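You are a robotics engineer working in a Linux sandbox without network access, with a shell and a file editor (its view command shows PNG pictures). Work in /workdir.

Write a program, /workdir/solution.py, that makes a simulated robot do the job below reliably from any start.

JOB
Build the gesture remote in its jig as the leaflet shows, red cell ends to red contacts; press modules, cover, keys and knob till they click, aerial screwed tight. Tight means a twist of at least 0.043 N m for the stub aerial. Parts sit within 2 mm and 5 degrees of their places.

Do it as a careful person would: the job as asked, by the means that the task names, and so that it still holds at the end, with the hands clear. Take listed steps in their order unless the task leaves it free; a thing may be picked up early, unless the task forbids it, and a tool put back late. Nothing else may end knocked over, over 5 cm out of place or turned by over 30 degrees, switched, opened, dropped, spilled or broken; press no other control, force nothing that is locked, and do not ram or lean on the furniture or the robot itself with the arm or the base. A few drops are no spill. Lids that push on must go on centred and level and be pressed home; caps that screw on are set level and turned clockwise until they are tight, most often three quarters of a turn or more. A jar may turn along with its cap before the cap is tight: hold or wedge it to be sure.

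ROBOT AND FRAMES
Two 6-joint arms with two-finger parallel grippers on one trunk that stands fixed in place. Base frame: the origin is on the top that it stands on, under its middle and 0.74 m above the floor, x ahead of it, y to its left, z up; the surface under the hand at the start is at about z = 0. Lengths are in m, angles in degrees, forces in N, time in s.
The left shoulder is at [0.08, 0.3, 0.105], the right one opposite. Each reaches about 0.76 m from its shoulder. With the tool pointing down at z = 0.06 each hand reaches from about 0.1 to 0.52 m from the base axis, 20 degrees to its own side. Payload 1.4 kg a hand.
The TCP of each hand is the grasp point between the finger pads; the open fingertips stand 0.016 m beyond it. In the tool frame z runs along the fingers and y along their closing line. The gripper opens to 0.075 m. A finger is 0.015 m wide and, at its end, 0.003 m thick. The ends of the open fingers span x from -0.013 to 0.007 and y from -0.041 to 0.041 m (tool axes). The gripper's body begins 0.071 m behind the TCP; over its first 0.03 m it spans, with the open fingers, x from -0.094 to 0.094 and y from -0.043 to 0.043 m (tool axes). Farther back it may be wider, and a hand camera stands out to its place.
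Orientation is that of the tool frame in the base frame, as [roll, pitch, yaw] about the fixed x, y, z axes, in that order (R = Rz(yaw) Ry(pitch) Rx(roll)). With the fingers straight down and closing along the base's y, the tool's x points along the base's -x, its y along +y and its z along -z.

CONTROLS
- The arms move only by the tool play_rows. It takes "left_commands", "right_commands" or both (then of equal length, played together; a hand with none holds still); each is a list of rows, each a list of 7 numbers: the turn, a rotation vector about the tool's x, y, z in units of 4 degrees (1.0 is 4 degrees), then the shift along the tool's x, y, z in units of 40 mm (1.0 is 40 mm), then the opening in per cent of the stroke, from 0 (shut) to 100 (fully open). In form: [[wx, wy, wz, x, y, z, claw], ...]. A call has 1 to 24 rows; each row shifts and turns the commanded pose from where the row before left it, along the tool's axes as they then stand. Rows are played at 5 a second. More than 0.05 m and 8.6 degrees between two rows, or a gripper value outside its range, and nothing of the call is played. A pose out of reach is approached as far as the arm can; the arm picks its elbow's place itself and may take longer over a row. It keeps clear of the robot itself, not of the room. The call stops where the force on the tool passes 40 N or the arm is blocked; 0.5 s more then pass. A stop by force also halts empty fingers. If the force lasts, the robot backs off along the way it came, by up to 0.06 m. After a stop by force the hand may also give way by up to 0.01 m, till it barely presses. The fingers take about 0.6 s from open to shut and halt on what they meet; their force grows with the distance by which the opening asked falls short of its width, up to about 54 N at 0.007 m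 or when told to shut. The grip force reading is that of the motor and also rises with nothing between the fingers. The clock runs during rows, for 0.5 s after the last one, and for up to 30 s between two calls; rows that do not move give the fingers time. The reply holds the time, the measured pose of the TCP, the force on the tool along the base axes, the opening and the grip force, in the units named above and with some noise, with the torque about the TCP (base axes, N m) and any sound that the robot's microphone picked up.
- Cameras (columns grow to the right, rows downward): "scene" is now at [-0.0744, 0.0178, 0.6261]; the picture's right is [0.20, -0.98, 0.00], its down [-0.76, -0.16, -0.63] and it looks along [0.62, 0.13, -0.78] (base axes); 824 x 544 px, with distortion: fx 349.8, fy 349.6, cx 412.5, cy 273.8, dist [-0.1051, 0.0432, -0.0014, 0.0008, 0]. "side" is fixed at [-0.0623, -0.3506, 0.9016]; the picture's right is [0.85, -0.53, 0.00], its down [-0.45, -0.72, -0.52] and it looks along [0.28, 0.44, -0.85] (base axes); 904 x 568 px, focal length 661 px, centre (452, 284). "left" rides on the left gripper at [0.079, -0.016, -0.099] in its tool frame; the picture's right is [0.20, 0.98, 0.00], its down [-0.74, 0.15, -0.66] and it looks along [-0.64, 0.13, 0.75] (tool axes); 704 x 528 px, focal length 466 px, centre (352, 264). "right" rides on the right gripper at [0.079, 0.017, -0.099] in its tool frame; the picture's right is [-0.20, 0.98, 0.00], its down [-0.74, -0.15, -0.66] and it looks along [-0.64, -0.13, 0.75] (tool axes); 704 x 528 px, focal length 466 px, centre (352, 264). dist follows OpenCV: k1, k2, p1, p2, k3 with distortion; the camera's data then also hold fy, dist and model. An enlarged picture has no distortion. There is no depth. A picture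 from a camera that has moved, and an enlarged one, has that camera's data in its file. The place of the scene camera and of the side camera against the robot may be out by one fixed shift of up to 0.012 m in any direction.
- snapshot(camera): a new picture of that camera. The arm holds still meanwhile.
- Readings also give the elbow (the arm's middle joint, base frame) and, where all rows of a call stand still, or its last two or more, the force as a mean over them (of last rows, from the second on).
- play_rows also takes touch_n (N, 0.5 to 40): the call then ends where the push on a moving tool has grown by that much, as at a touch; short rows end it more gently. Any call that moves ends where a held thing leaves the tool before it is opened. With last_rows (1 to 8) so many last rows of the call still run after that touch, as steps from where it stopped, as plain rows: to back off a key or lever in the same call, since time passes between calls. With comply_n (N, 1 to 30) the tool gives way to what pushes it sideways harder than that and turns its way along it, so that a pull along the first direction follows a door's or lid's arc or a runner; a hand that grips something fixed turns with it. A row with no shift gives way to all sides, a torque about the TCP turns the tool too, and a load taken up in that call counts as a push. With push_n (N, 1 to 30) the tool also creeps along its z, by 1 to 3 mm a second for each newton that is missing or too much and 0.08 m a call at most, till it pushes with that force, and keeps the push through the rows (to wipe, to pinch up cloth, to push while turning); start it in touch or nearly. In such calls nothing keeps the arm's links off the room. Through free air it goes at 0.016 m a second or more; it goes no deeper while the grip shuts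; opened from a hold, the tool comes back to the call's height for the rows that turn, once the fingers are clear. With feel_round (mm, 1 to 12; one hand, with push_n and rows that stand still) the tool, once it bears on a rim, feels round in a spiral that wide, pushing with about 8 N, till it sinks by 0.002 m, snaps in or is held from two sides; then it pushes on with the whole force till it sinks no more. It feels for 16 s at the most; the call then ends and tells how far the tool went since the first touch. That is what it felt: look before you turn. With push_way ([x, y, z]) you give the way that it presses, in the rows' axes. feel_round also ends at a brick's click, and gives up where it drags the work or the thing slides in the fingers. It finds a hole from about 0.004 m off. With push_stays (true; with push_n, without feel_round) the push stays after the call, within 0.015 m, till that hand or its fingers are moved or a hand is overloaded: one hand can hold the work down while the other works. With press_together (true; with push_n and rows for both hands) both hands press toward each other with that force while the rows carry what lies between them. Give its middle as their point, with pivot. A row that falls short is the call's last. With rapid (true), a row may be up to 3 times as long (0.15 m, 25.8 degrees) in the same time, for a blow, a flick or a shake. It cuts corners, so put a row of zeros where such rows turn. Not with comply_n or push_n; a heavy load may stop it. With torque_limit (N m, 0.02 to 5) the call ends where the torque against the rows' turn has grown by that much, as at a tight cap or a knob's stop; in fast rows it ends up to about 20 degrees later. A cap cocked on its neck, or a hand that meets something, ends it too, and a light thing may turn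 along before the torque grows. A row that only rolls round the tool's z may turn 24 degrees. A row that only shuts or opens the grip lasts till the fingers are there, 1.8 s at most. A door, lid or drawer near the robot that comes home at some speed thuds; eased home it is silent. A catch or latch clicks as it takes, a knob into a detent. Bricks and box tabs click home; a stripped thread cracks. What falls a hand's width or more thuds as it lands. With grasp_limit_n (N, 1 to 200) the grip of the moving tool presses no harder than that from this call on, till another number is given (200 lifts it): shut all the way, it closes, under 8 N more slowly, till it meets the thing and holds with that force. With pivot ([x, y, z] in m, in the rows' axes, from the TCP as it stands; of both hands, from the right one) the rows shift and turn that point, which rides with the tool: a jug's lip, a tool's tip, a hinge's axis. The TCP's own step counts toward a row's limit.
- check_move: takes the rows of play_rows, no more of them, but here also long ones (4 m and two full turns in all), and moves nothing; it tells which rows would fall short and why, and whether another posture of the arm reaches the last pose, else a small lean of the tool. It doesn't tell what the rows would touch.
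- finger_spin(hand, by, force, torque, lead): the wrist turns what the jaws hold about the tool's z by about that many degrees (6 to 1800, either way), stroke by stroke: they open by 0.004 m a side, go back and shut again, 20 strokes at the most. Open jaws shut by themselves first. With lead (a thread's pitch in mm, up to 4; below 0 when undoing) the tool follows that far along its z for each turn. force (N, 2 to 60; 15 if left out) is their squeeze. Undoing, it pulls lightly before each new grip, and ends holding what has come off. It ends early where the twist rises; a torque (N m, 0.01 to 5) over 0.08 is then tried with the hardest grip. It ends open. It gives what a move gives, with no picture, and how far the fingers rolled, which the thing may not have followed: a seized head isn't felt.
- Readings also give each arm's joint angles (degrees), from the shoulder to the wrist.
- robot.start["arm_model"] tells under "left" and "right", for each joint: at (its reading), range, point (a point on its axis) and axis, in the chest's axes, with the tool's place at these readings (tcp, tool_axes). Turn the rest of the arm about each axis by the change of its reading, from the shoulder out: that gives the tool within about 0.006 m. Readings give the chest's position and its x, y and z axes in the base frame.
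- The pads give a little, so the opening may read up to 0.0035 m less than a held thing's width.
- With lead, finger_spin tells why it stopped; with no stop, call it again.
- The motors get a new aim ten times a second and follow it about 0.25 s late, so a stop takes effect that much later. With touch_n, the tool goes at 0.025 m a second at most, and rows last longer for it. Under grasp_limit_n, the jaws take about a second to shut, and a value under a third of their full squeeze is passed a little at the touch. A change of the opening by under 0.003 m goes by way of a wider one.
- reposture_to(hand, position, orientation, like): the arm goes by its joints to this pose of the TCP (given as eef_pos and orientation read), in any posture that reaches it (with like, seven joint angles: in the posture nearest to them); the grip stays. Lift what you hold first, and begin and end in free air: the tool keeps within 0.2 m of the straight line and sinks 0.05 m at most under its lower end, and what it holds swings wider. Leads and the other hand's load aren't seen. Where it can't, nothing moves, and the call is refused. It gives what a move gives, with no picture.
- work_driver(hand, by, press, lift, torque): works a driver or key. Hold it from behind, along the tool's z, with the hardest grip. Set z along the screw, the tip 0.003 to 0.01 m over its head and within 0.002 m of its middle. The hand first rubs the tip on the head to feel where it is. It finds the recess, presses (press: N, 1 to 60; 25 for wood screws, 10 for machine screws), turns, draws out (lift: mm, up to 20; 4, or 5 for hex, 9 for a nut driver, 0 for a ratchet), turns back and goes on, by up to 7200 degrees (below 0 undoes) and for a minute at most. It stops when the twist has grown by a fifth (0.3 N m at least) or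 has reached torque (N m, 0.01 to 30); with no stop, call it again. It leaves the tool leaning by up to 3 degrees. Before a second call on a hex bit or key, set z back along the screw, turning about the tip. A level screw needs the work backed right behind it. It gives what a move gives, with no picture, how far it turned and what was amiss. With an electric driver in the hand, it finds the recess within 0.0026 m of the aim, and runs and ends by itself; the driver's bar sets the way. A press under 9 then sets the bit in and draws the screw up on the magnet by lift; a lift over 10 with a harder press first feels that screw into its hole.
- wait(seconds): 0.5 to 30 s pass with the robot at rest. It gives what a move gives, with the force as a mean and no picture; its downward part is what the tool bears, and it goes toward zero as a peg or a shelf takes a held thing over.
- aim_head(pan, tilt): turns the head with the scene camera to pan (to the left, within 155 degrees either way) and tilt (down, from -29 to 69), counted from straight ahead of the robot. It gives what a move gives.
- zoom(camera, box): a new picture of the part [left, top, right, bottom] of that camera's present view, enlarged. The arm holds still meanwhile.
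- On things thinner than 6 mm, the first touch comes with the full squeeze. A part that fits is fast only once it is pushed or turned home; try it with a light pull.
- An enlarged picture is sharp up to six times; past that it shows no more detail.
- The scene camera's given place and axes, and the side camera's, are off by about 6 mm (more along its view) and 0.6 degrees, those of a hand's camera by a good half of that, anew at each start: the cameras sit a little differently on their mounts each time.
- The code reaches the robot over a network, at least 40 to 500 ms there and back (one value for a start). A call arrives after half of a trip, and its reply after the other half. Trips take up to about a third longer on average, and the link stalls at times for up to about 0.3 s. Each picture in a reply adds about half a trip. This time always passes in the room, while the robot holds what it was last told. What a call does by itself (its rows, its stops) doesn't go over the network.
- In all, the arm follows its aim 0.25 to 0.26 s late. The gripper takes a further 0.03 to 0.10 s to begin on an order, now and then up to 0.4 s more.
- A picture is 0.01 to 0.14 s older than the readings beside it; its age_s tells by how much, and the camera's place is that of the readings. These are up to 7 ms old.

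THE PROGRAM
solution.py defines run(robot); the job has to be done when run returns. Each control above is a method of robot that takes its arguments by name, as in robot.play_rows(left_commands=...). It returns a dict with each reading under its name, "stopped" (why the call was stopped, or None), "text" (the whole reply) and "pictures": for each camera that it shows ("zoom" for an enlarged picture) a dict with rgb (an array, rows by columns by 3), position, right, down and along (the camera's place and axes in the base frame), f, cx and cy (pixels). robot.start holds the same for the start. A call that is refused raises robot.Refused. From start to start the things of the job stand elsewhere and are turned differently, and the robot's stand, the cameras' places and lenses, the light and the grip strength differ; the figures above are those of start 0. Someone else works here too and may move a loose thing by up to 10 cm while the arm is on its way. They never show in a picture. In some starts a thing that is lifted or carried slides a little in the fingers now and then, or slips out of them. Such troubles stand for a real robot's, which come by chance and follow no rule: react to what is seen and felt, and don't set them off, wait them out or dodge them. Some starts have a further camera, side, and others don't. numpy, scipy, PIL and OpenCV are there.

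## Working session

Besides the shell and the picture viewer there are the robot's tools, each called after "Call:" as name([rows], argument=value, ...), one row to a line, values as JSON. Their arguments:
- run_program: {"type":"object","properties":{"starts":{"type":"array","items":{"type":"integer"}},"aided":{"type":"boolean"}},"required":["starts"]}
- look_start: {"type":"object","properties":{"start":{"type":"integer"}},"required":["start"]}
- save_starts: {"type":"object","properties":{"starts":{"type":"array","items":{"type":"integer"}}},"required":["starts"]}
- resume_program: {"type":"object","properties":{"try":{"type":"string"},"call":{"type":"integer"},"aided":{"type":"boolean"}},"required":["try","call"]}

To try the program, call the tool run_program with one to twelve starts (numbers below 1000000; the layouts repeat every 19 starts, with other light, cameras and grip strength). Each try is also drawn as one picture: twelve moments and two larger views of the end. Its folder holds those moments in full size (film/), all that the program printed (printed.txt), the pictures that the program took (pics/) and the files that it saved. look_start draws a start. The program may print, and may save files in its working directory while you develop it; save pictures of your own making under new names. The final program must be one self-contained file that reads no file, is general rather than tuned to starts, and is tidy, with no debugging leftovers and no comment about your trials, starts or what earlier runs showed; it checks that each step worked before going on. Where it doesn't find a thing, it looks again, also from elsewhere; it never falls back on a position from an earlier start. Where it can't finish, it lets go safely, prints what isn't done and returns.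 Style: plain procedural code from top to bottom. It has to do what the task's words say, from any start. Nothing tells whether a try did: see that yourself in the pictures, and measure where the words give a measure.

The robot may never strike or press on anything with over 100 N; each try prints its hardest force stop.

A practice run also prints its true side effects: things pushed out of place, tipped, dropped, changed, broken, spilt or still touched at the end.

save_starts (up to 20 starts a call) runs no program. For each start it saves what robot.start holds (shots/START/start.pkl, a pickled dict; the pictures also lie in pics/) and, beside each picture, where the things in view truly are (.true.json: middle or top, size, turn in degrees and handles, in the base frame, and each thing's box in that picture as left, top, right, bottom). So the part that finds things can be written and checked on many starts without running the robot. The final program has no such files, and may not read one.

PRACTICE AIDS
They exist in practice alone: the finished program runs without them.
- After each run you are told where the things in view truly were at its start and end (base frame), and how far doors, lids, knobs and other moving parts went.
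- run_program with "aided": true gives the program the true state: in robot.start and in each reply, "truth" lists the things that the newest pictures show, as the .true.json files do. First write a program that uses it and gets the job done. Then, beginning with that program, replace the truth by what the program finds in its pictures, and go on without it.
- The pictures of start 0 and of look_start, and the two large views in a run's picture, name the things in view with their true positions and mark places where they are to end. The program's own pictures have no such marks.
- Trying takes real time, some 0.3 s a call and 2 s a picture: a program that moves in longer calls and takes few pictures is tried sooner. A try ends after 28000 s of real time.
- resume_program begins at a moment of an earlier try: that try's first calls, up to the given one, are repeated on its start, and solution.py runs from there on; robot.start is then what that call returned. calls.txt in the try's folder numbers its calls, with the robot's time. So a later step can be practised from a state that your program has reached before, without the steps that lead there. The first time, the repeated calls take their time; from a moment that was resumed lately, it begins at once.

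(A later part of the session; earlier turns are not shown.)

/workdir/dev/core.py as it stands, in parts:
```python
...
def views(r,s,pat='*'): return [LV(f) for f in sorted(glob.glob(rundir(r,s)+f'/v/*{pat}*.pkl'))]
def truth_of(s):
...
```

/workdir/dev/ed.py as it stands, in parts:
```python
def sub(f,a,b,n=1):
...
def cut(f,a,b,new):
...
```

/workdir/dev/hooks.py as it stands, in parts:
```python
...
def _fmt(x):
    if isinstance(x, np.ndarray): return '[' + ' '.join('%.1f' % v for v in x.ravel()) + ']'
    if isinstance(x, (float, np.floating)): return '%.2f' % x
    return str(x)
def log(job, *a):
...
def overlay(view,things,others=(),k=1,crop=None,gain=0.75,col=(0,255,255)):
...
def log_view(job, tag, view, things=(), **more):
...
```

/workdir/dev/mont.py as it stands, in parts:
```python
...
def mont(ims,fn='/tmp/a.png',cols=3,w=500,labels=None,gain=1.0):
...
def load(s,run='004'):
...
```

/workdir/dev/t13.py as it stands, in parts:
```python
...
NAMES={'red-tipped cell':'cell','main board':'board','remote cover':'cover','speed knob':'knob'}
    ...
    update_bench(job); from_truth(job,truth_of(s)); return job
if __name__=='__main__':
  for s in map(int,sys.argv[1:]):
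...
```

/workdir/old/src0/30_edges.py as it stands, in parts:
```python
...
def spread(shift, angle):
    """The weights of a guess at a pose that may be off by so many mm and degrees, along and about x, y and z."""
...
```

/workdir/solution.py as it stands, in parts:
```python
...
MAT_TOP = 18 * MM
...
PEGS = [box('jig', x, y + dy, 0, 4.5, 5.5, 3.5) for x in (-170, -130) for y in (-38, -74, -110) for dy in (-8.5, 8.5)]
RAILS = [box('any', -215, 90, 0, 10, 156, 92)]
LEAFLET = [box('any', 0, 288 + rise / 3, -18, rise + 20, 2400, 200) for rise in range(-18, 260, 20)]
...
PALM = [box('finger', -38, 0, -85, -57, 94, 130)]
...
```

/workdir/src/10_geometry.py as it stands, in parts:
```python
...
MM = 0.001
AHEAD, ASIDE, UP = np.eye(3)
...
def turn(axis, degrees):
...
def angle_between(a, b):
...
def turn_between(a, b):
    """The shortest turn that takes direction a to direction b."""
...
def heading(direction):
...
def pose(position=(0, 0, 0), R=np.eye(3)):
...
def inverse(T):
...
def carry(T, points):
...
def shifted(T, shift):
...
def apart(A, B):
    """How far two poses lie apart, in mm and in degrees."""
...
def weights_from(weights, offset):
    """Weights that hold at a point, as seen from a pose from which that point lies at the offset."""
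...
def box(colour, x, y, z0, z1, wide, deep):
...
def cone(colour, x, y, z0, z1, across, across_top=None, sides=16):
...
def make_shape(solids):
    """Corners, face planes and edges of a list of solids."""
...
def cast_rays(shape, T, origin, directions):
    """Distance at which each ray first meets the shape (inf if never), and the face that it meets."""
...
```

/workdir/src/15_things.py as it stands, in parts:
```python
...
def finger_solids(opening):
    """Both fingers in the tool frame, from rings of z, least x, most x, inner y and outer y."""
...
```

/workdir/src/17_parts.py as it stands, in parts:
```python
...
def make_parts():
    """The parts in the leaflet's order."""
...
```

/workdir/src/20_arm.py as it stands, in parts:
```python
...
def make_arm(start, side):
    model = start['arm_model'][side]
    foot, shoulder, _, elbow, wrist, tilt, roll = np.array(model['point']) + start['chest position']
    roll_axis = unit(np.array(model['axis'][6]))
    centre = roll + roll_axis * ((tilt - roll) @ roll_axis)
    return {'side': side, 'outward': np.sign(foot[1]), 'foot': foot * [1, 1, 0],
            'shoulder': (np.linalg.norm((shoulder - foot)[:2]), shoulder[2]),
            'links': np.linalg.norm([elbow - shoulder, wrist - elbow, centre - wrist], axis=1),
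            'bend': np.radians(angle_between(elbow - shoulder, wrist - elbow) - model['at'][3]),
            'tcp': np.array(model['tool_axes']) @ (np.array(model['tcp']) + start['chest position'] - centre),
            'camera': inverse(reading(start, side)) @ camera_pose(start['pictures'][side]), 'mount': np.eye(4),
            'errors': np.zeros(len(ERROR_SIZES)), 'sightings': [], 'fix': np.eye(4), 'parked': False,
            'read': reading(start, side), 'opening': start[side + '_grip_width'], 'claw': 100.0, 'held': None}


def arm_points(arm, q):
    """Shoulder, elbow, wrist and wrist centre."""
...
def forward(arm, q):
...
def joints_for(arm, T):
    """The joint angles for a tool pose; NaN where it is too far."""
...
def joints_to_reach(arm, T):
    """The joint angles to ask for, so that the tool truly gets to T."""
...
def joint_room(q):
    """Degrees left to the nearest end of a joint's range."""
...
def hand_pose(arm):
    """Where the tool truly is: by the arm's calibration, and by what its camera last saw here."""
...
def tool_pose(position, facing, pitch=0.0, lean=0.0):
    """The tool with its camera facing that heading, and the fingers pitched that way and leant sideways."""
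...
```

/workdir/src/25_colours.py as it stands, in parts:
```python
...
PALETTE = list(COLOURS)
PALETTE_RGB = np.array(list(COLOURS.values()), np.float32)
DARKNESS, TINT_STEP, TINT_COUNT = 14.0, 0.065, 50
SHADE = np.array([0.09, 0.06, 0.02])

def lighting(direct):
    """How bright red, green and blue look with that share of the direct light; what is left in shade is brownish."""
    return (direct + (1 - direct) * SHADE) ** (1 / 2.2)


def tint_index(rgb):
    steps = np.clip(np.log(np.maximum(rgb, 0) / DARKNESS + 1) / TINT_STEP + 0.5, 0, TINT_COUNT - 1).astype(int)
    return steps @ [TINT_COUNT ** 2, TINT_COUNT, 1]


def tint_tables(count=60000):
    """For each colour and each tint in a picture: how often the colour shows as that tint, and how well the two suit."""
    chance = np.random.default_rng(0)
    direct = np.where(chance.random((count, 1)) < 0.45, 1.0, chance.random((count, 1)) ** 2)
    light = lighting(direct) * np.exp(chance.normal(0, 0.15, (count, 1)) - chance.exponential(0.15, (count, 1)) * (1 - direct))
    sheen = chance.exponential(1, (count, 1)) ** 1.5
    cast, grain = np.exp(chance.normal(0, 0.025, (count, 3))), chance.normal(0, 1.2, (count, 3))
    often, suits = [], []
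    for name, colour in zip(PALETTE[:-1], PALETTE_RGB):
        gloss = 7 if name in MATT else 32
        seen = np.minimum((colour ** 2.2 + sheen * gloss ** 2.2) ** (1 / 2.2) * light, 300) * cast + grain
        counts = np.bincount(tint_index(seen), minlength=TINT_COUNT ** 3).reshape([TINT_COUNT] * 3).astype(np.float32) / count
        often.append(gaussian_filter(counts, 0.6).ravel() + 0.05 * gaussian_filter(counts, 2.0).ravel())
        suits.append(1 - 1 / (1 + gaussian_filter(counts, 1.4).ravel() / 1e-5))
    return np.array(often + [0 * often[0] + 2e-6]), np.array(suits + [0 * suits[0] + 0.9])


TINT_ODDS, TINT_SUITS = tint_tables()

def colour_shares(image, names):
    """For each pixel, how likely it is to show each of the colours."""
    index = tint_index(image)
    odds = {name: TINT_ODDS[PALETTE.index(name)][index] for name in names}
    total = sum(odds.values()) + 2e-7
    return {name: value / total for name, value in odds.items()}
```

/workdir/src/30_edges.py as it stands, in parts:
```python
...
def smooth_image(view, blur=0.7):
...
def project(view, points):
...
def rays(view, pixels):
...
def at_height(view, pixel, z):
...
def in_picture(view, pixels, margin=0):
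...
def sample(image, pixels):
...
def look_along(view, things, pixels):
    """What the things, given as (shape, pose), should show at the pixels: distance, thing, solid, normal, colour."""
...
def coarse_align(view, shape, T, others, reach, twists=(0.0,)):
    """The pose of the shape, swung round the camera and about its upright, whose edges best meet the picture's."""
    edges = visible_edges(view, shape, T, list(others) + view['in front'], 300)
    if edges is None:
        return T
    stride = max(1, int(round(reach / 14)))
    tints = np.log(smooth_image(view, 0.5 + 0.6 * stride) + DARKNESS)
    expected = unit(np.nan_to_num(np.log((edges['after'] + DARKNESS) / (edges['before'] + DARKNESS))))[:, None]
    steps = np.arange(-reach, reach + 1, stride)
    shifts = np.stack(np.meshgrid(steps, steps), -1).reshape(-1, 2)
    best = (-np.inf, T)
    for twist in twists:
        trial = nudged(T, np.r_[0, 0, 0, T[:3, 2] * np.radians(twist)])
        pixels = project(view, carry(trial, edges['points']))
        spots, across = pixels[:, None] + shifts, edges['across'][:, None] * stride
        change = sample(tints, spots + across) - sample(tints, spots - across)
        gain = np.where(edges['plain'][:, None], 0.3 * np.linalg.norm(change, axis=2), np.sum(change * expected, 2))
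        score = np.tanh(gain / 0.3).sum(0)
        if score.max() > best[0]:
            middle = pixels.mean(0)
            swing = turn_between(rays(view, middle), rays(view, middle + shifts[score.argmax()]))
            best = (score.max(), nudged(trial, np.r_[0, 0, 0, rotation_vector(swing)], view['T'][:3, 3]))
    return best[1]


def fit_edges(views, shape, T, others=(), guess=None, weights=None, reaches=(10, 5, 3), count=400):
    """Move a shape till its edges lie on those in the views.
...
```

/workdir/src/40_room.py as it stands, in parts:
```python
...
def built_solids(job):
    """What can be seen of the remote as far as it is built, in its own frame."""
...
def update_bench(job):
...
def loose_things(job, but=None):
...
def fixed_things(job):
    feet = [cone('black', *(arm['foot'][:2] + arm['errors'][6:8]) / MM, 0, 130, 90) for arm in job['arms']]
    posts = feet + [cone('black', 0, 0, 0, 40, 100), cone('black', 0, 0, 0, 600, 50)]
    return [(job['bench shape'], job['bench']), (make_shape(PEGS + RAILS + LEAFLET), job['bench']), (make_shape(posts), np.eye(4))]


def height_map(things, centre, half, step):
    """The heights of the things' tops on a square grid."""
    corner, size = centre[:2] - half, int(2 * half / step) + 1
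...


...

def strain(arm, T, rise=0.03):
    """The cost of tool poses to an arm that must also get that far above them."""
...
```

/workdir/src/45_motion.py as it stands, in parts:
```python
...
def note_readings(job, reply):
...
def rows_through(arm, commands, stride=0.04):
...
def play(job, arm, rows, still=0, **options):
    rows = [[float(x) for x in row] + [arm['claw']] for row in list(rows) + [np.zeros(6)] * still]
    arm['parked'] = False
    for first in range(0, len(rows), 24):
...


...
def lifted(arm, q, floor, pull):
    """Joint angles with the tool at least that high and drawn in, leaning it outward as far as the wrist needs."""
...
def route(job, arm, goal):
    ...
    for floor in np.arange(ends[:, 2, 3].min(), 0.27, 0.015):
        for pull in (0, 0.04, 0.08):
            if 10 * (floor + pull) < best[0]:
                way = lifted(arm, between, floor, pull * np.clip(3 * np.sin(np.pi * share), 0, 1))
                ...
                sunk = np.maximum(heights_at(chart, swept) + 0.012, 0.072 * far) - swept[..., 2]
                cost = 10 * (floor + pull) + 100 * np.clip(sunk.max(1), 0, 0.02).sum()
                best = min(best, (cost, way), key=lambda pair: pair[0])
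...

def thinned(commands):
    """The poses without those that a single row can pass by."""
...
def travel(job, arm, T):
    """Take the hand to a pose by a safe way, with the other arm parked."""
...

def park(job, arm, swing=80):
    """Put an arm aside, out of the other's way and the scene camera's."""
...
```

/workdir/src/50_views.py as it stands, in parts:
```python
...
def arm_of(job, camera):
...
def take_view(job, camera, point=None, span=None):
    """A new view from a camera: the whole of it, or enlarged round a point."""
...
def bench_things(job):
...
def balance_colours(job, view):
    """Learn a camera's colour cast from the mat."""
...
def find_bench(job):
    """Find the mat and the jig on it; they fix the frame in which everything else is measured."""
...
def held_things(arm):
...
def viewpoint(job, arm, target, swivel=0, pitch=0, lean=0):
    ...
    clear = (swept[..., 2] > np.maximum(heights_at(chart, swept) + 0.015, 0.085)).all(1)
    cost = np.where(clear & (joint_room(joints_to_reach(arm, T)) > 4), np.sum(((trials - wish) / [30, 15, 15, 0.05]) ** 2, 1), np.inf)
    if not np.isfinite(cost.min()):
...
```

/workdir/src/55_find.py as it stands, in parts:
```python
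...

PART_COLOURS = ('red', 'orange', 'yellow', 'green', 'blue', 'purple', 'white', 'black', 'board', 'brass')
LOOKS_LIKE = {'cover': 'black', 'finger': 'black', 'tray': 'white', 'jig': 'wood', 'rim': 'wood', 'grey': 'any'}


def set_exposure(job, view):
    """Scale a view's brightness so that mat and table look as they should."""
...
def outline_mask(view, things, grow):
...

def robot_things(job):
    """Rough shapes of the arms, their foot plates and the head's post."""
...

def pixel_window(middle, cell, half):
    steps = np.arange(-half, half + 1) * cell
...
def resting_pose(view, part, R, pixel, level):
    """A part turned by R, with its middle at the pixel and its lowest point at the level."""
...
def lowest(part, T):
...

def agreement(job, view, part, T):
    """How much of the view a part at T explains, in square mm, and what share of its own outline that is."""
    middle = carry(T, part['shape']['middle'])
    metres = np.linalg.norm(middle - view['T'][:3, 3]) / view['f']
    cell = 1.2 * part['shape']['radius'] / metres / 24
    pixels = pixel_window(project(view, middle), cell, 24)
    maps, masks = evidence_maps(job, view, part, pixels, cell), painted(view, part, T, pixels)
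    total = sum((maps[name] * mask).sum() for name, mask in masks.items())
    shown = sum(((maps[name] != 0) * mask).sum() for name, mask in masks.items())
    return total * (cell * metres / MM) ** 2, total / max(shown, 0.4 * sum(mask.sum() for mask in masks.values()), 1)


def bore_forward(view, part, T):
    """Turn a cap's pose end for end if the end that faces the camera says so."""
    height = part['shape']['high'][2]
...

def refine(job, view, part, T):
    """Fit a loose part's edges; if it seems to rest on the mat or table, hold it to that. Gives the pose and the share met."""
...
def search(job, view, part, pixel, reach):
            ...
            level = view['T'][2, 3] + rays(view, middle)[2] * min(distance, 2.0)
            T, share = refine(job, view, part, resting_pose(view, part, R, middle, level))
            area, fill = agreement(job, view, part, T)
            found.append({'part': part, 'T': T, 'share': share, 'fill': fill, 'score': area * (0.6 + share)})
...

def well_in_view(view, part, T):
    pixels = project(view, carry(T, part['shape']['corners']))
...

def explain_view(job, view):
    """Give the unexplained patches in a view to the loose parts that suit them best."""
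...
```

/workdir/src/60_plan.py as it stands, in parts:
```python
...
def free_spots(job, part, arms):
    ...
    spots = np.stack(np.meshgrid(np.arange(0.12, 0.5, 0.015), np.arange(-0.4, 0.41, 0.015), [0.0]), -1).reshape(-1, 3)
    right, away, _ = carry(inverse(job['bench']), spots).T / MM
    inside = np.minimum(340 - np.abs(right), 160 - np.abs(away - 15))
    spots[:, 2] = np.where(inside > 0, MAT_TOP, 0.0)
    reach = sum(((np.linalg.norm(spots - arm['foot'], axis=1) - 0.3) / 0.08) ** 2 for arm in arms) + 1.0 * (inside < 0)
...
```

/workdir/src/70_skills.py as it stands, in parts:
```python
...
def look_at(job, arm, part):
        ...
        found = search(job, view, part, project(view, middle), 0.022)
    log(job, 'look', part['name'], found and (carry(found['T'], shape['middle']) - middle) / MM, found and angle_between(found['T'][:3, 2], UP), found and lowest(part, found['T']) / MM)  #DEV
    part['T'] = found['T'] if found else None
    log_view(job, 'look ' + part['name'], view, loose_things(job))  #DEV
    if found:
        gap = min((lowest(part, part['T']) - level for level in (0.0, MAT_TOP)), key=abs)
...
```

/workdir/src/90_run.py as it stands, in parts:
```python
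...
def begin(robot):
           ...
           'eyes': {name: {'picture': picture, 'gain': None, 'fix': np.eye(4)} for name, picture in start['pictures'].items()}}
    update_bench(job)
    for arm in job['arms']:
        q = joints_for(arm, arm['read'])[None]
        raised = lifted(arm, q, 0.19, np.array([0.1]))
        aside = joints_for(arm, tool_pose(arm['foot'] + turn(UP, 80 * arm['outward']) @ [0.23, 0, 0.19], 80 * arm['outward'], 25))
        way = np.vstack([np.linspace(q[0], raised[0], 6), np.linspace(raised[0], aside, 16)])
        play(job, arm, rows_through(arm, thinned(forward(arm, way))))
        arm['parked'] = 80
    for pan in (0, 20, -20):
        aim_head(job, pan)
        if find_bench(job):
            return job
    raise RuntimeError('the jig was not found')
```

View /tmp/a.png

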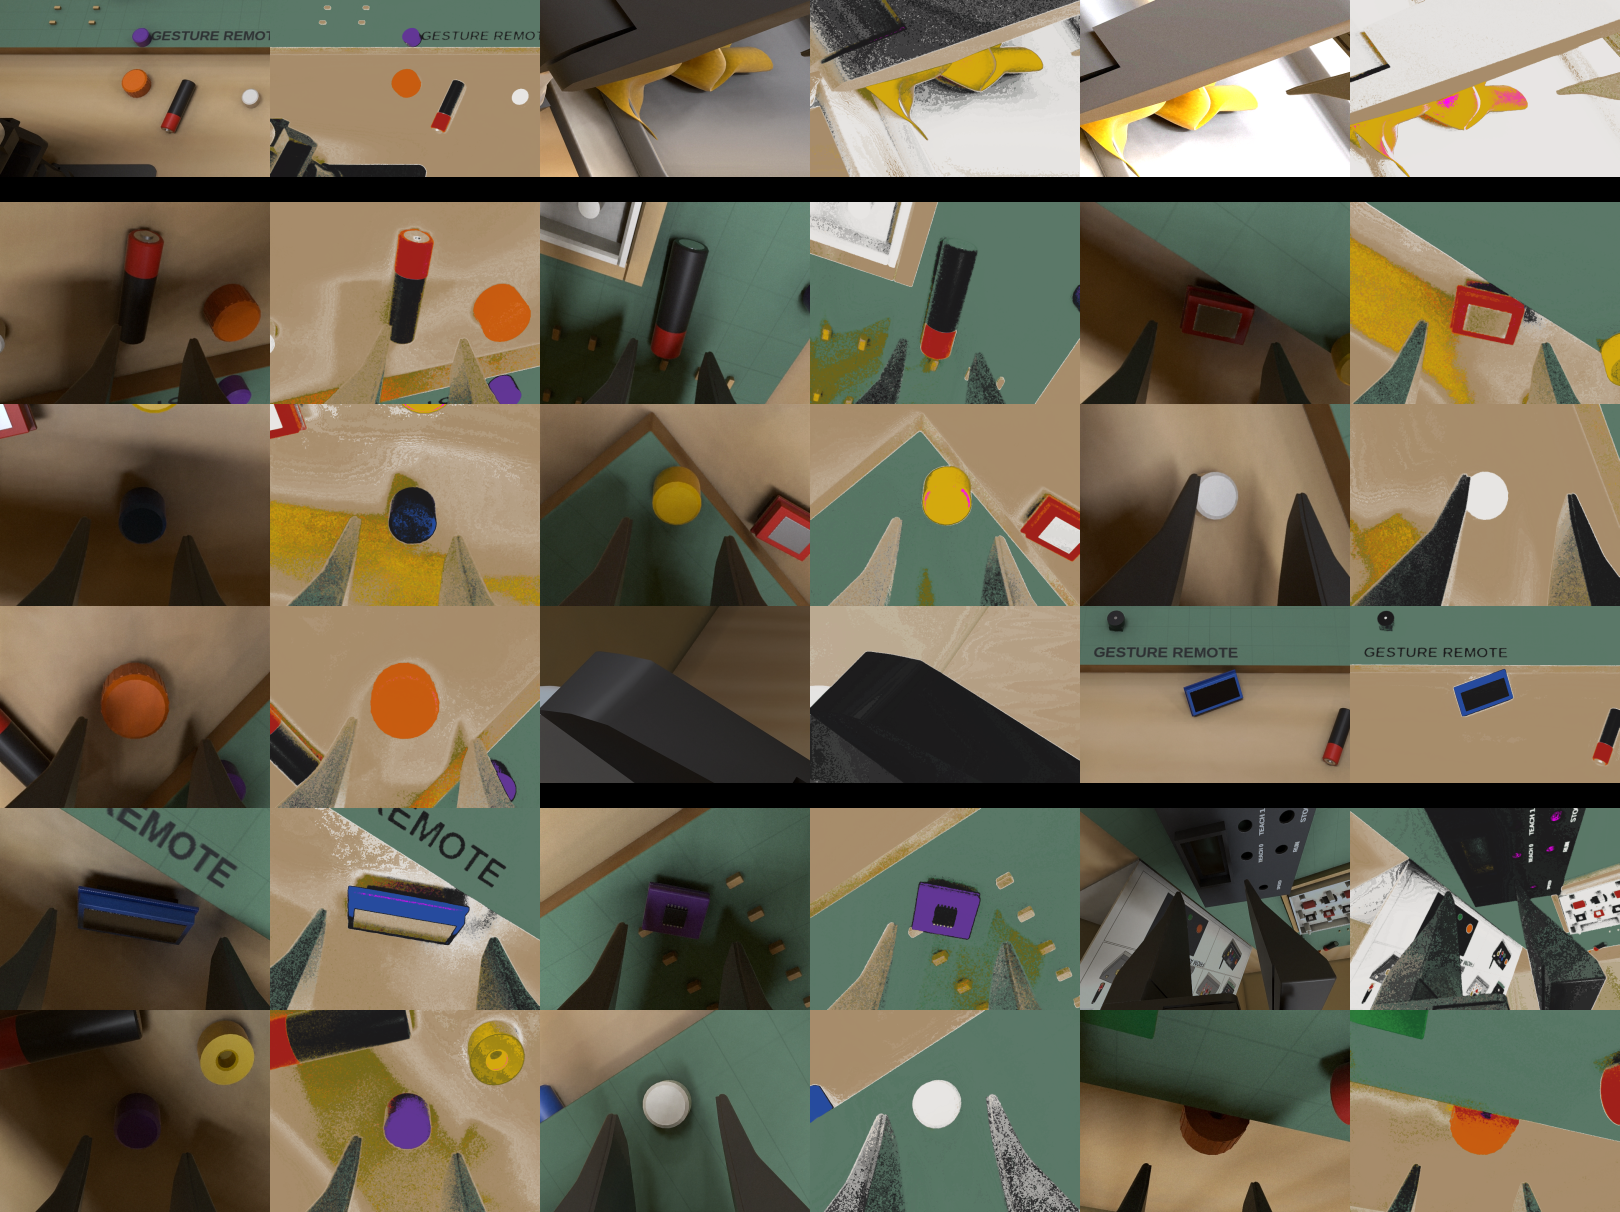

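```bash
cd /workdir && python - <<'E'
import sys; sys.path.insert(0,'dev')
from ed import *
cut('25_colours.py',"def lighting","def tint_index",'''def lighting(direct, depth=1.0):
    """How bright red, green and blue look with that share of the direct light; what is left in shade is brownish."""
    return (direct + (1 - direct) * SHADE[0] * (SHADE / SHADE[0]) ** depth) ** (1 / 2.2)


''')
sub('25_colours.py',"chance.random((count, 1)) ** 2)","chance.random((count, 1)) ** 3)")
sub('25_colours.py',"    light = lighting(direct) * np.exp(chance.normal(0, 0.15, (count, 1)) - chance.exponential(0.15, (count, 1)) * (1 - direct))",
"    dimming = chance.normal(0, 0.15, (count, 1)) - chance.exponential(0.18, (count, 1)) * (1 - direct)\n    light = lighting(direct, chance.uniform(0.3, 1.9, (count, 1))) * np.exp(dimming)")
cut('25_colours.py',"def colour_shares",None,'''def colour_shares(image, favoured=()):
    """For each pixel, how likely it is to show the ground and each of the parts' colours."""
    index = tint_index(image)
    odds = {name: TINT_ODDS[PALETTE.index(name)][index] * (5 if name in ('mat', 'wood', *favoured) else 1)
            for name in ('mat', 'wood') + PART_COLOURS}
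    total = sum(odds.values()) + 2e-7
    return {name: value / total for name, value in odds.items()}


''')
sub('25_colours.py',"DARKNESS, TINT","PART_COLOURS = ('red', 'orange', 'yellow', 'green', 'blue', 'purple', 'white', 'black', 'board', 'brass')\nLOOKS_LIKE = {'cover': 'black', 'finger': 'black', 'tray': 'white', 'jig': 'wood', 'rim': 'wood', 'grey': 'any'}\nDARKNESS, TINT")
cut('55_find.py',"PART_COLOURS = ","def set_exposure","")
sub('30_edges.py',"np.r_[0, 0, 0, T[:3, 2] * np.radians(twist)])","np.r_[0, 0, 0, UP * np.radians(twist)], carry(T, shape['middle']))")
sub('30_edges.py',"about its upright","about the upright")
sub('40_room.py',"make_shape(PEGS + RAILS + LEAFLET)","make_shape(PEGS + RAILS + LEAFLET + WALL)")
sub('40_room.py',"def height_map(",'''def within_mat(job, points):
    """How far points lie inside the mat's edge, in m."""
    right, away, _ = np.moveaxis(carry(inverse(job['bench']), points), -1, 0)
    return np.minimum(0.34 - np.abs(right), 0.16 - np.abs(away - 0.015))


def on_table(job, point):
    right, away, _ = carry(inverse(job['bench']), point) / MM
    return TABLE_ENDS[0] < right < TABLE_ENDS[1] and away < 200 and point[0] > 0.02


def height_map(''')
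cut('40_room.py',"def strain",None,'''def arm_balls(arm, q):
    """The centres of balls that cover an arm, from its foot to its hand."""
    shoulder, elbow, wrist, centre = np.moveaxis(arm_points(arm, q), -2, 0)
    links = [a + (b - a) * share for a, b in ((shoulder, elbow), (elbow, wrist)) for share in (0.25, 0.5, 0.75, 1.0)]
    hand = np.array([[-44, 0, -120], [-44, -30, -75], [-44, 30, -75], [-30, 0, -35], [80, 0, -100]]) * MM
    foot = np.broadcast_to(arm['foot'] + 0.04 * UP, shoulder.shape)
    return np.concatenate([np.stack([foot, shoulder] + links + [centre], -2), carry(forward(arm, q), hand)], -2)


BALL_RADII = np.array([48, 45, 40, 40, 50, 60, 45, 35, 35, 42, 50, 38, 42, 42, 30, 26]) * MM
POST_BALLS = np.array([[-0.15 * z, 0, z, 0.025 if z else 0.06] for z in np.arange(0, 0.6, 0.04)])


def body_gap(arm, q):
    """How far an arm keeps from its own foot, the head's post, the other arm and the wall."""
    balls = arm_balls(arm, q).astype(np.float32)
    others = np.linalg.norm(balls[..., 3:, None, :] - arm['keep off'][:, :3].astype(np.float32), axis=-1) - arm['keep off'][:, 3]
    own = np.linalg.norm(balls[..., 11:, None, :] - balls[..., None, :5, :], axis=-1) - BALL_RADII[:5]
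    return np.minimum.reduce([(others.min(-1) - BALL_RADII[3:]).min(-1), (own.min(-1) - BALL_RADII[11:]).min(-1) + 0.015,
                              (arm['wall'] - balls[..., 1] - BALL_RADII).min(-1)])


def rest_pose(arm, swing):
    return tool_pose(arm['foot'] + turn(UP, swing * arm['outward']) @ [0.33, 0, 0.2], swing * arm['outward'], 15)


def mark_out(job):
    """Choose how far aside each arm rests, and note what the other must then keep off."""
    for arm in job['arms']:
        arm['wall'], arm['keep off'] = carry(job['bench'], [TABLE_ENDS[0] * MM, 0, 0])[1] - 0.015, POST_BALLS
        swings = np.arange(-10, 101, 5)
        clear = np.array([body_gap(arm, joints_for(arm, rest_pose(arm, swing))) > 0.025 for swing in swings])
        arm['rest'] = swings[max(np.cumprod(clear).sum() - 1, 0)]
    for arm, other in zip(job['arms'], job['arms'][::-1]):
        arm['keep off'] = np.r_[POST_BALLS, np.c_[arm_balls(other, joints_for(other, rest_pose(other, other['rest']))), BALL_RADII]]


def strain(arm, T, rise=0.03):
    """The cost of tool poses to an arm that must also get that far above them."""
    q = joints_to_reach(arm, np.stack([T, shifted(T, rise * UP)]))
    room, elbow = joint_room(q).min(0), np.nan_to_num(np.degrees(q[..., 2]).min(0))
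    gap = np.full(room.shape, -1.0)
    gap[room > 1] = body_gap(arm, q[0][room > 1])
    cost = ((angle_between(T[..., :3, 2], -UP) / 28) ** 2 + 1.5 * np.clip(1 - room / 7, 0, None)
            + np.clip(45 - elbow, 0, None) / 12 + 5 * np.clip(1 - gap / 0.04, 0, None) ** 2)
    return np.where(gap > 0, cost, np.inf)


''')
cut('45_motion.py',"def park",None,'''def park(job, arm, short_by=0):
    """Put an arm aside, out of the other's way and the scene camera's."""
    swing = max(arm['rest'] - short_by, -25)
    if arm['parked'] != swing:
        travel(job, arm, rest_pose(arm, swing))
        arm['parked'] = swing


def take_turn(job, arm):
    """Clear the bench for this arm."""
    for other in job['arms']:
        if other is not arm:
            park(job, other)


''')
sub('45_motion.py',"arm['parked'] = False","arm['parked'] = None")
sub('20_arm.py',"'parked': False","'parked': None")
sub('45_motion.py',"cost = 10 * (floor + pull) + 100 * np.clip(sunk.max(1), 0, 0.02).sum()","cost = 10 * (floor + pull) + 100 * np.clip(np.maximum(sunk.max(1), 0.015 - body_gap(arm, way)), 0, 0.02).sum()")
sub('45_motion.py',"for pull in (0, 0.04, 0.08):\n            if 10 * (floor + pull) < best[0]:","for pull in (0, 0.04, -0.04, 0.08):\n            if 10 * (floor + abs(pull)) < best[0]:")
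sub('45_motion.py',"cost = 10 * (floor + pull) + 100 * np.clip(np.maximum(sunk.max(1), 0.015 - body_gap(arm, way)), 0, 0.02).sum()","risk = np.clip(np.maximum(sunk.max(1), 0.015 - body_gap(arm, way)), 0, 0.02).sum()\n                cost = 10 * (floor + abs(pull)) + 100 * risk")
sub('50_views.py',"    cost = np.where(clear & (joint_room(joints_to_reach(arm, T)) > 4), np.sum","    q = joints_to_reach(arm, T)\n    clear &= (joint_room(q) > 4) & (body_gap(arm, q) > 0.02)\n    cost = np.where(clear, np.sum")
cut('60_plan.py',"    right, away, _ = carry(inverse(job['bench']), spots).T / MM","    spots[:, 2] = np.where","    inside = within_mat(job, spots) / MM\n")
cut('90_run.py',"    update_bench(job)",None,'''    update_bench(job)
    for pan in (None, 0, 25, -25):
        if pan is not None:
            aim_head(job, pan)
        if find_bench(job):
            break
    else:
        raise RuntimeError('the jig was not found')
    mark_out(job)
    for arm in job['arms']:
        q = joints_for(arm, arm['read'])
        raised = lifted(arm, q[None], 0.2, np.array([0.02]))[0]
        way = np.vstack([np.linspace(q, raised, 6), np.linspace(raised, joints_for(arm, rest_pose(arm, arm['rest'])), 24)])
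        play(job, arm, rows_through(arm, thinned(forward(arm, way))))
        arm['parked'] = arm['rest']
    aim_head(job, heading(job['bench'][:3, 3]) / 2)
    find_bench(job)
    return job


''')
cut('55_find.py',"def robot_things","def pixel_window",'''def robot_mask(job, view):
    """Where a view may show the robot."""
    if view['in front']:
        return outline_mask(view, view['in front'] + held_things(arm_of(job, view['camera'])), 3)
    solids, hands = [cone('any', 0, 0, 0, 45, 115), box('any', -40, 0, 0, 200, 100, 50)], []
    for arm in job['arms']:
        foot = arm['foot'][:2] + arm['errors'][6:8]
        solids += [box('any', *foot / MM - [6, 0], 0, 5, 92, 210), cone('any', *foot / MM, 0, 140, 90)]
        balls = arm_balls(arm, joints_for(arm, arm['read'])) / MM
        solids += [cone('any', x, y, z - 0.7 * r, z + 0.7 * r, 2.2 * r, sides=8) for (x, y, z), r in zip(balls, BALL_RADII / MM)]
        hands.append((make_shape(finger_solids(arm['opening']) + PALM), hand_pose(arm)))
    return outline_mask(view, hands + [(make_shape(solids), np.eye(4))], 2)


def unexplained_patches(job, view):
    """Patches in a view that have a loose part's colour and are no known thing; small black ones come last."""
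    shares = colour_shares(smooth_image(view))
    scale = view['f'] / max(view['T'][2, 3], 0.1)
    known, robot = outline_mask(view, loose_things(job), 3 * MM * scale + 1), robot_mask(job, view)
    built, patches = built_solids(job), []
    for colour in {part['colour'] for part in job['parts'] if not part['done']}:
        same = [solid for solid in built if LOOKS_LIKE.get(solid[0], solid[0]) in (colour, 'any')
                or (solid[0], colour) == ('board', 'green')]
        mask = (shares[colour] + shares['green'] * (colour == 'board') > 0.5) & ~known
        if same:
            mask &= ~outline_mask(view, [(make_shape(same), job['bench'])], 2.5 * MM * scale + 1)
        core = np.ones((max(2, int((6 if colour in ('white', 'black') else 1.5) * MM * scale + 0.5)),) * 2, np.uint8)
        _, labels, stats, middles = cv2.connectedComponentsWithStats(cv2.morphologyEx(mask.astype(np.uint8), cv2.MORPH_OPEN, core))
        on_robot = np.bincount(labels[robot], minlength=len(stats)) / stats[:, 4].clip(1)
        largest = max(part['shape']['radius'] for part in job['parts'] if part['colour'] == colour and not part['done'])
        for (_, _, wide, high, area), middle, share in zip(stats[1:], middles[1:], on_robot[1:]):
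            point = at_height(view, middle, MAT_TOP)
            metres = carry(inverse(view['T']), point)[2] / view['f']
            if (on_table(job, point) and metres > 0 and 25 * MM ** 2 < area * metres ** 2 < 6 * largest ** 2
                    and (share < 0.25 or colour not in ('white', 'black'))):
                patches.append({'colour': colour, 'pixel': middle, 'point': point, 'size': max(wide, high) * metres,
                                'area': area * metres ** 2})
    return sorted(patches, key=lambda patch: (patch['colour'] in ('black', 'white') and patch['area'] < 0.002, -patch['area']))


def evidence_maps(view, part, pixels, cell):
    """For each of a part's colours: how much the pixels speak for it and against the ground."""
    own = {LOOKS_LIKE.get(name, name) for name in part['shape']['colours']}
    shares = colour_shares(sample(smooth_image(view, max(0.5, 0.3 * cell)), pixels), own)
    ground = shares['mat'] + shares['wood']
    shares['board'] = shares['green'] = shares['board'] + shares['green']
    usable = in_picture(view, pixels, 1) & (sample(outline_mask(view, view['in front'], 2).astype(np.float32), pixels) < 0.5)
    maps = {name: 0.5 - 0.8 * ground if name == 'any' else 1.4 * shares[name] - 0.4 - 0.4 * ground for name in own}
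    return {name: (value * usable).astype(np.float32) for name, value in maps.items()}


def painted(view, part, T, pixels, nearer_than=np.inf):
    """Which of the pixels a part at T would show in each of its colours; sides count less, as they mirror the ground."""
    shape = part['shape']
    distance, face = cast_rays(shape, T, view['T'][:3, 3], rays(view, pixels.reshape(-1, 2)))
    names = np.array([LOOKS_LIKE.get(name, name) for name in shape['colours']])[shape['owner'][face]]
    weight = (distance < nearer_than) * np.where((names == 'white') & (shape['planes'][face, :3] @ T[2, :3] < 0.4), 0.2, 1.0)
    return {name: ((names == name) * weight).reshape(pixels.shape[:2]).astype(np.float32) for name in set(names)}


''')
cut('55_find.py',"def agreement","def bore_forward",'''def agreement(job, view, part, T):
    """How much of the view a part at T explains, in square mm, and what share of its own outline that is."""
    middle = carry(T, part['shape']['middle'])
    metres = np.linalg.norm(middle - view['T'][:3, 3]) / view['f']
    cell = 1.2 * part['shape']['radius'] / metres / 24
    pixels = pixel_window(project(view, middle), cell, 24)
    behind = look_along(view, bench_things(job)[:1], pixels.reshape(-1, 2))[0] + 3 * MM
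    maps, masks = evidence_maps(view, part, pixels, cell), painted(view, part, T, pixels, behind)
    total = sum((maps[name] * mask).sum() for name, mask in masks.items())
    shown = sum(((maps[name] != 0) * mask).sum() for name, mask in masks.items())
    return total * (cell * metres / MM) ** 2, total / max(shown, 0.4 * sum(mask.sum() for mask in masks.values()), 1)


''')
cut('55_find.py',"def refine","def well_in_view",'''def refine(job, view, part, T, tilt, twists=(0,)):
    """Fit a loose part's edges, letting it tilt by about that many degrees. Gives the pose and how good it is."""
    shape, big = part['shape'], part['shape']['radius'] > 0.05
    others = bench_things(job) + loose_things(job, part)
    size = view['f'] / np.linalg.norm(T[:3, 3] - view['T'][:3, 3]) * MM
    rise = 10 if big else 2.5 if view['in front'] else 1 + tilt / 4
    weights = weights_from(spread([20, 20, rise], [tilt, tilt, 12]), T[:3, :3] @ shape['middle'])
    aligned = coarse_align(view, shape, T, others, int((12 if big else 4) * size) + 1, twists)
    reaches = [int(np.clip(r * size, 2, 24)) for r in ((6, 3, 1.5, 1) if big else (2.4, 1.3, 0.7))]
    T, share, _ = fit_edges([view], shape, aligned, others, T, weights, reaches, 250)
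    area, fill = agreement(job, view, part, T)
    return {'part': part, 'T': T, 'share': share, 'fill': fill, 'score': area * (0.3 + share)}


def likely_poses(job, view, part, pixel, reach):
    """The poses, lying any way within some metres of a pixel, in which a part best covers its colours; and how they may tilt."""
    shape, ground = part['shape'], at_height(view, pixel, MAT_TOP)
    cell = 1.25 * shape['radius'] * view['f'] / np.linalg.norm(ground - view['T'][:3, 3]) / 16
    slack = int(np.ceil(reach / (1.25 * shape['radius'] / 16)))
    maps = evidence_maps(view, part, pixel_window(pixel, cell, 16 + slack), cell)
    window, trials, chosen = pixel_window(pixel, cell, 16), [], []
    level = MAT_TOP * (within_mat(job, ground) > -0.005)
    for index, up in enumerate(part['lies']):
        same = np.sum(carry(part['turns'], up[None])[:, 0] @ up > 0.999)
        for facing in np.arange(0, 360 / same, 15):
            R = turn(UP, facing) @ turn_between(up, UP)
            masks = painted(view, part, resting_pose(view, part, R, pixel, level), window)
            scores = sum(cv2.matchTemplate(maps[name], mask, cv2.TM_CCORR) for name, mask in masks.items())
            _, score, _, at = cv2.minMaxLoc(scores)
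            trials.append((score * (1.15 if index == 0 else 1), index, R, pixel + (np.array(at) - slack) * cell))
    trials.sort(key=lambda trial: -trial[0])
    for score, index, R, middle in trials:
        alike = [other for other in chosen if other[0] == index]
        if score > max(0.75 * trials[0][0], 0) and len(chosen) < 6 and len(alike) < 2 and all(
                apart(pose(R=R) @ part['turns'], pose(R=other[1]))[1].min() > 35 for other in alike):
            chosen.append((index, R, middle))
    poses = []
    for index, R, middle in chosen:
        built = view['T'][2, 3] + rays(view, middle)[2] * min(look_along(view, bench_things(job), middle[None])[0][0], 2)
        for level in (0, MAT_TOP, built):
            T = resting_pose(view, part, R, middle, level)
            inside = within_mat(job, carry(T, shape['middle']))
            if (inside < 0.008 if level == 0 else inside > -0.002 if level == MAT_TOP else level > MAT_TOP + 2 * MM):
                poses.append((T, 1 if index == 0 else 2.5 if index < len(part['rests']) else 9))
    return poses


def search(job, view, part, pixel, reach):
    """The likeliest pose of a part near a pixel, with how good it is; or None."""
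    twists = (0, -5, 5) if part['shape']['radius'] > 0.02 else (0,)
    known = [] if part['T'] is None or np.linalg.norm(project(view, carry(part['T'], part['shape']['middle'])) - pixel) > 1 else [part['T']]
    found = ([refine(job, view, part, T, tilt, twists) for T, tilt in likely_poses(job, view, part, pixel, reach)]
             + [refine(job, view, part, T, 1.5, twists) for T in known])
    log(job, '  search', part['name'], [(round(f['score']), round(float(f['share']), 2), round(float(f['fill']), 2), round(float(angle_between(f['T'][:3, 2], UP)))) for f in found])  #DEV
    best = max(found, key=lambda one: one['score'], default=None)
    if best is None or best['fill'] < 0.3:
        return None
    freed = refine(job, view, part, best['T'], 8)
    best = freed if freed['share'] > best['share'] + 0.07 else best
    if part['kind'] in ('key', 'knob'):
        best['T'] = bore_forward(view, part, best['T'])
    return best if best['share'] > 0.28 else None


''')
cut('55_find.py',"def explain_view",None,'''def is_missing(job, part):
    return part['T'] is None and not part['done'] and all(arm['held'] is not part for arm in job['arms'])


def covered(view, things, pixel):
    return outline_mask(view, things, 4)[tuple(np.round(pixel[::-1]).astype(int))]


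def forget_absent(job, view):
    """Forget the places of loose parts where the view shows bare ground."""
    robot, shares = robot_mask(job, view), colour_shares(smooth_image(view))
    for part in job['parts']:
        if part['T'] is not None and not part['done'] and well_in_view(view, part, part['T']):
            outline = outline_mask(view, [(part['shape'], part['T'])], 0)
            rows, columns = np.nonzero(outline & ~robot)
            if len(rows) > 0.8 * outline.sum() > 0:
                some = np.c_[columns, rows][::len(rows) // 200 + 1]
                open_to_view = look_along(view, [(part['shape'], part['T'])] + bench_things(job)[:1], some)[1] != 1
                if open_to_view.mean() > 0.7 and (shares['mat'] + shares['wood'])[rows, columns].mean() > 0.88:
                    log(job, 'gone', part['name'])  #DEV
                    part['T'] = None


def explain_view(job, view):
    """Give the unexplained patches in a view to the missing parts that suit them best."""
    taken = []
    for patch in unexplained_patches(job, view)[:10]:
        kinds = {part['name']: part for part in job['parts'][::-1] if is_missing(job, part) and part['colour'] == patch['colour']
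                 and 0.03 < patch['area'] / part['shape']['radius'] ** 2 < 6}
        if not covered(view, taken, patch['pixel']):
            found = [search(job, view, part, patch['pixel'], 0.9 * part['shape']['radius']) for part in kinds.values()]
            best = max([one for one in found if one], key=lambda one: one['score'], default=None)
            if best:
                part = best['part']
                taken.append((part['shape'], best['T']))
                if well_in_view(view, part, best['T']) and best['share'] * best['fill'] > 0.2:
                    part['T'] = best['T']
                    log(job, 'found', part['name'], carry(best['T'], part['shape']['middle']) / MM, angle_between(best['T'][:3, 2], UP), best['share'], best['fill'])  #DEV


def scan(job, camera):
    """Look over all that a camera sees, with a closer look at each patch that may be a missing part."""
    view = take_view(job, camera)
    if job['eyes'][camera]['gain'] is None:
        balance_colours(job, view)
    set_exposure(job, view)
    forget_absent(job, view)
    log_view(job, 'scan ' + camera, view, loose_things(job))  #DEV
    looked = []
    for patch in unexplained_patches(job, view):
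        if (any(is_missing(job, part) and part['colour'] == patch['colour'] for part in job['parts']) and len(looked) < 25
                and not covered(view, loose_things(job), patch['pixel'])
                and all(np.linalg.norm(patch['point'] - point) > 0.02 for point in looked)):
            looked.append(patch['point'])
            close = take_view(job, camera, patch['point'], max(0.1, 1.5 * patch['size']))
            set_exposure(job, close)
            explain_view(job, close)
            log_view(job, 'close ' + patch['colour'], close, loose_things(job))  #DEV


def aim_head(job, pan):
    note_readings(job, job['robot'].aim_head(pan=float(pan), tilt=55))


def survey(job, wanted):
    """Look for parts with the head, with the arms put in one place and another. False if some stay missing."""
    def missing():
        return any(is_missing(job, part) for part in wanted)

    ahead = heading(job['bench'][:3, 3]) / 2
    for short_by in (0, 50, 100):
        for arm in job['arms'] if missing() else []:
            park(job, arm, short_by)
        for pan in (ahead, ahead + 30, ahead - 30):
            if missing():
                aim_head(job, pan)
                scan(job, 'scene')
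    return not missing()


''')
cut('70_skills.py',"    if big:\n        T, share = refine","    log(job, 'look'","""    if big:
        found = refine(job, view, part, part['T'], 1.5, (0, -3, 3))
        found = found if found['share'] > 0.25 and found['fill'] > 0.3 else None
    else:
        found = search(job, view, part, project(view, middle), 0.022)
""")
sub('70_skills.py',"    log(job, 'look', part['name'], found and","    log_view(job, 'look ' + part['name'], view, [(shape, found['T'])] if found else [], name=part['name'], before=part['T'])  #DEV\n    log(job, 'look', part['name'], found and (found['share'], found['fill']), found and")
sub('70_skills.py',"    log_view(job, 'look ' + part['name'], view, loose_things(job))  #DEV\n","")
sub('../dev/hooks.py',"    return str(x)","    if isinstance(x, tuple): return '(' + ' '.join(_fmt(y) for y in x) + ')'\n    return str(x)")
E
cat > dev/t18.py <<'E'
# offline: explain_view on logged close views; look pipeline on logged looks.  args: run start...
from core import *
from t13 import NAMES
LOG=[]
def log(job,*a): LOG.append(' '.join(_fmt(x) for x in a))
import core; core.log=log; from core import _fmt
def mkjob(d,s):
    st=pickle.load(open(f'/workdir/shots/{s%19}/start.pkl','rb'))
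    job={'arms':[make_arm(st,h) for h in('left','right')],'parts':make_parts(),'bench':d['bench']}; update_bench(job); mark_out(job)
    for a in job['arms']: a['read']=rest_pose(a,100)
    return job
if __name__=='__main__':
  run=sys.argv[1]; ims=[]; lab=[]
  for s in map(int,sys.argv[3:]):
    tr=truth_of(s)
    if 'c' in sys.argv[2]:
      for d in views(run,s,'close'):
        job=mkjob(d,s); v=d['view']; t=time.time(); set_exposure(job,v); LOG.clear(); explain_view(job,v); out=[]
        for p in job['parts']:
            if p['T'] is None: continue
            c=carry(p['T'],p['shape']['middle']); ts=[t_ for t_ in tr if NAMES.get(t_['name'],t_['name'].replace(' cap',''))==p['name']]
            t_=min(ts,key=lambda t_:np.linalg.norm(c-t_['centre'])) if ts else dict(centre=c,tilt=0)
            sh=[l for l in LOG if l.startswith('found '+p['name'])][0].split()[-2:]
            out.append('%s %.0f z%.0f %.0f/%d %s'%(p['name'][:6],np.linalg.norm(c-t_['centre'])*1000,(c[2]-t_['centre'][2])*1000,angle_between(p['T'][:3,2],UP),t_['tilt'],','.join(sh)))
        print(os.path.basename(d['file'])[:3],'%.1fs'%(time.time()-t),' | '.join(out))
    if 'l' in sys.argv[2]:
      prev=None
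      for d in views(run,s):
        if d['tag'].startswith('look'):
            job=mkjob(d,s); v=d['view']; name=d['tag'][5:]; set_exposure(job,v); LOG.clear()
            cands=[T for n,T,dn in prev['parts'] if n==name and T is not None] if 'before' not in d else [d['before']]
            part=[p for p in job['parts'] if p['name']==name][0]; part['T']=min(cands,key=lambda T:np.linalg.norm(project(v,carry(T,part['shape']['middle']))-v['size']/2))
            m=carry(part['T'],part['shape']['middle']); t=time.time()
            f=refine(job,v,part,part['T'],1.5,(0,-3,3)) if part['shape']['radius']>.05 else search(job,v,part,project(v,m),.022)
            print(os.path.basename(d['file'])[:-4],'%.1fs'%(time.time()-t),f and _fmt((f['share'],f['fill'],(carry(f['T'],part['shape']['middle'])-m)/MM,angle_between(f['T'][:3,2],UP),lowest(part,f['T'])/MM)), '' if f and f['share']>.45 else LOG)
            ims.append(overlay(v,[(part['shape'],f['T'])] if f else [],bench_things(job))); lab.append(os.path.basename(d['file'])[:-4])
        prev=d
  if ims: mont(ims,cols=6,w=280,labels=lab)
E
python dev/t18.py 5 cl 0 7 | cut -c1-260
```

```text
002 1.9s cover 17 z-3 0/0 0.82,0.76
003 1.4s board 19 z-2 0/0 0.50,0.69
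004 0.1s 
005 0.5s 
006 0.1s 
007 3.4s screen 18 z-1 1/0 0.65,0.85
008 0.3s 
009 0.1s 
010 0.1s 
011 2.1s cell 17 z-2 22/0 0.80,0.69 | purple 17 z-0 0/0 0.70,0.87
012 1.9s tilt m 16 z-1 2/0 0.66,0.78 | blue k 16 z-1 1/0 0.70,0.72 | yellow 17 z-0 0/0 0.71,0.89
013 2.3s cell 19 z8 13/0 0.62,0.57 | purple 17 z-0 0/0 0.71,0.86 | white  17 z-0 0/0 0.65,0.87 | knob 17 z0 0/0 0.78,0.97
014 0.3s 
015 2.5s cell 17 z-4 17/0 0.71,0.65 | purple 17 z-0 0/0 0.71,0.87 | white  17 z-0 0/0 0.67,0.87 | knob 17 z0 0/0 0.79,0.97
016 0.9s red ke 17 z-0 0/0 0.75,0.82
017 1.6s radio  17 z-0 0/0 0.48,0.70 | green  16 z-0 0/0 0.61,0.60
018 0.1s 
019 0.1s 
020 0.1s 
022 3.2s screen 16 z0 177/0 0.36,0.78 | tilt m 17 z0 0/0 0.68,0.71 | radio  17 z-0 0/0 0.42,0.52 | cover 16 z-3 0/0 0.80,0.74 | blue k 16 z0 0/0 0.68,0.66 | purple 17 z0 0/0 0.72,0.77 | yellow 17 z0 0/0 0.77,0.84 | knob 17 z0 0/0 0.80,0.89
023 2.4s 
024 3.5s 
039_look_cell 0.4s (0.65 0.71 [6.8 3.1 -15.3] 0.60 -8.48) 
040_look_cell 0.7s (0.67 0.71 [-1.0 1.1 -2.0] 2.66 14.72) 
041_look_board 0.2s (0.42 0.55 [0.4 0.8 -1.5] 0.61 25.62) []
042_look_screen_module 0.5s (0.71 0.69 [-0.2 -2.7 -0.6] 0.57 17.13) 
043_look_tilt_module 0.4s (0.63 0.90 [-3.1 -2.6 -2.8] 1.40 -3.46) 
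044_look_radio_module 0.4s (0.53 0.48 [-3.6 -2.5 -0.4] 2.56 -0.33) 
045_look_buzzer 0.5s (0.73 0.53 [-0.4 1.6 -0.3] 0.79 17.42) 
046_look_cover 0.2s (0.84 0.81 [-1.1 -1.4 1.3] 0.26 17.75) 
047_look_blue_key 0.4s (0.53 0.34 [-2.6 -1.6 3.6] 0.61 3.28) 
048_look_purple_key 0.5s (0.61 0.89 [0.9 0.2 -3.3] 0.41 14.40) 
049_look_yellow_key 0.5s (0.70 0.93 [0.3 -0.3 -2.0] 0.33 15.88) 
050_look_green_key 0.5s (0.60 0.68 [-0.2 -0.1 -1.1] 0.36 0.39) 
051_look_red_key 0.4s (0.77 0.86 [-0.4 -1.1 -1.3] 0.30 16.47) 
052_look_white_key 0.4s (0.84 0.99 [5.9 3.6 -11.3] 0.67 -8.69) 
053_look_knob 0.5s (0.73 0.97 [1.3 1.3 -4.0] 0.71 -3.97) 
054_look_aerial 0.2s None ['  search aerial [(-108, 0.07, -0.76, 10)]']
002 2.7s cover 21 z-2 0/0 0.90,0.78 | blue k 22 z-0 90/90 0.55,0.86 | green  22 z0 0/0 0.79,0.88 | white  22 z0 0/0 0.68,0.92
003 2.0s cell 20 z-1 1/0 0.70,0.59 | board 19 z-2 0/0 0.51,0.70 | knob 20 z-0 92/90 0.57,0.95
004 1.0s 
005 0.1s 
006 2.1s screen 20 z-1 40/39 0.69,0.85
007 3.4s cell 20 z-1 5/0 0.73,0.59 | knob 20 z-0 92/90 0.56,0.96 | aerial 0 z0 0/0 0.90,0.69
008 0.7s tilt m 19 z-2 3/0 0.64,0.91
009 3.5s cell 20 z-1 2/0 0.66,0.67 | purple 20 z-2 0/0 0.71,0.67 | yellow 21 z-0 179/180 0.66,0.80 | red ke 21 z-0 0/0 0.76,0.80
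010 1.3s cell 24 z8 47/0 0.65,0.59
011 2.9s radio  21 z-1 0/0 0.55,0.68 | blue k 22 z-0 89/90 0.55,0.87 | red ke 21 z-0 0/0 0.77,0.80 | white  21 z-0 0/0 0.78,0.93
022_look_cell 0.5s (0.84 0.70 [6.3 3.4 -18.2] 1.90 -12.00) 
023_look_cell 0.6s (0.66 0.67 [-0.9 -2.3 -0.1] 1.21 -1.06) 
024_look_cell 0.6s (0.79 0.70 [-0.2 1.9 -2.3] 7.99 15.09) 
025_look_board 0.2s (0.52 0.73 [-1.2 -0.7 1.5] 0.46 27.64) 
026_look_screen_module 0.6s (0.51 0.35 [-0.1 -0.5 0.1] 38.27 -0.16) 
027_look_tilt_module 0.4s (0.63 0.90 [1.6 -0.4 -4.4] 1.92 12.95) 
028_look_radio_module 0.2s None ['  search radio module [(-94, 0.01, -0.63, 0)]']
029_look_buzzer 0.5s (0.68 0.56 [0.4 1.0 -1.5] 0.21 16.39) 
030_look_cover 0.2s (0.76 0.73 [0.9 0.2 -0.5] 0.32 16.09) 
031_look_purple_key 0.4s (0.58 0.85 [-1.8 -3.4 0.4] 1.44 0.12) 
032_look_green_key 0.6s (0.79 0.96 [0.5 -2.2 -3.2] 0.94 14.57) 
033_look_red_key 0.5s (0.71 0.88 [5.5 -3.2 -7.1] 0.74 -7.28) 
034_look_white_key 0.4s (0.90 0.97 [2.0 -1.1 -2.6] 0.64 17.20) 
035_look_knob 0.1s (0.72 0.80 [-0.1 -0.0 -0.1] 91.42 -0.19) 
```

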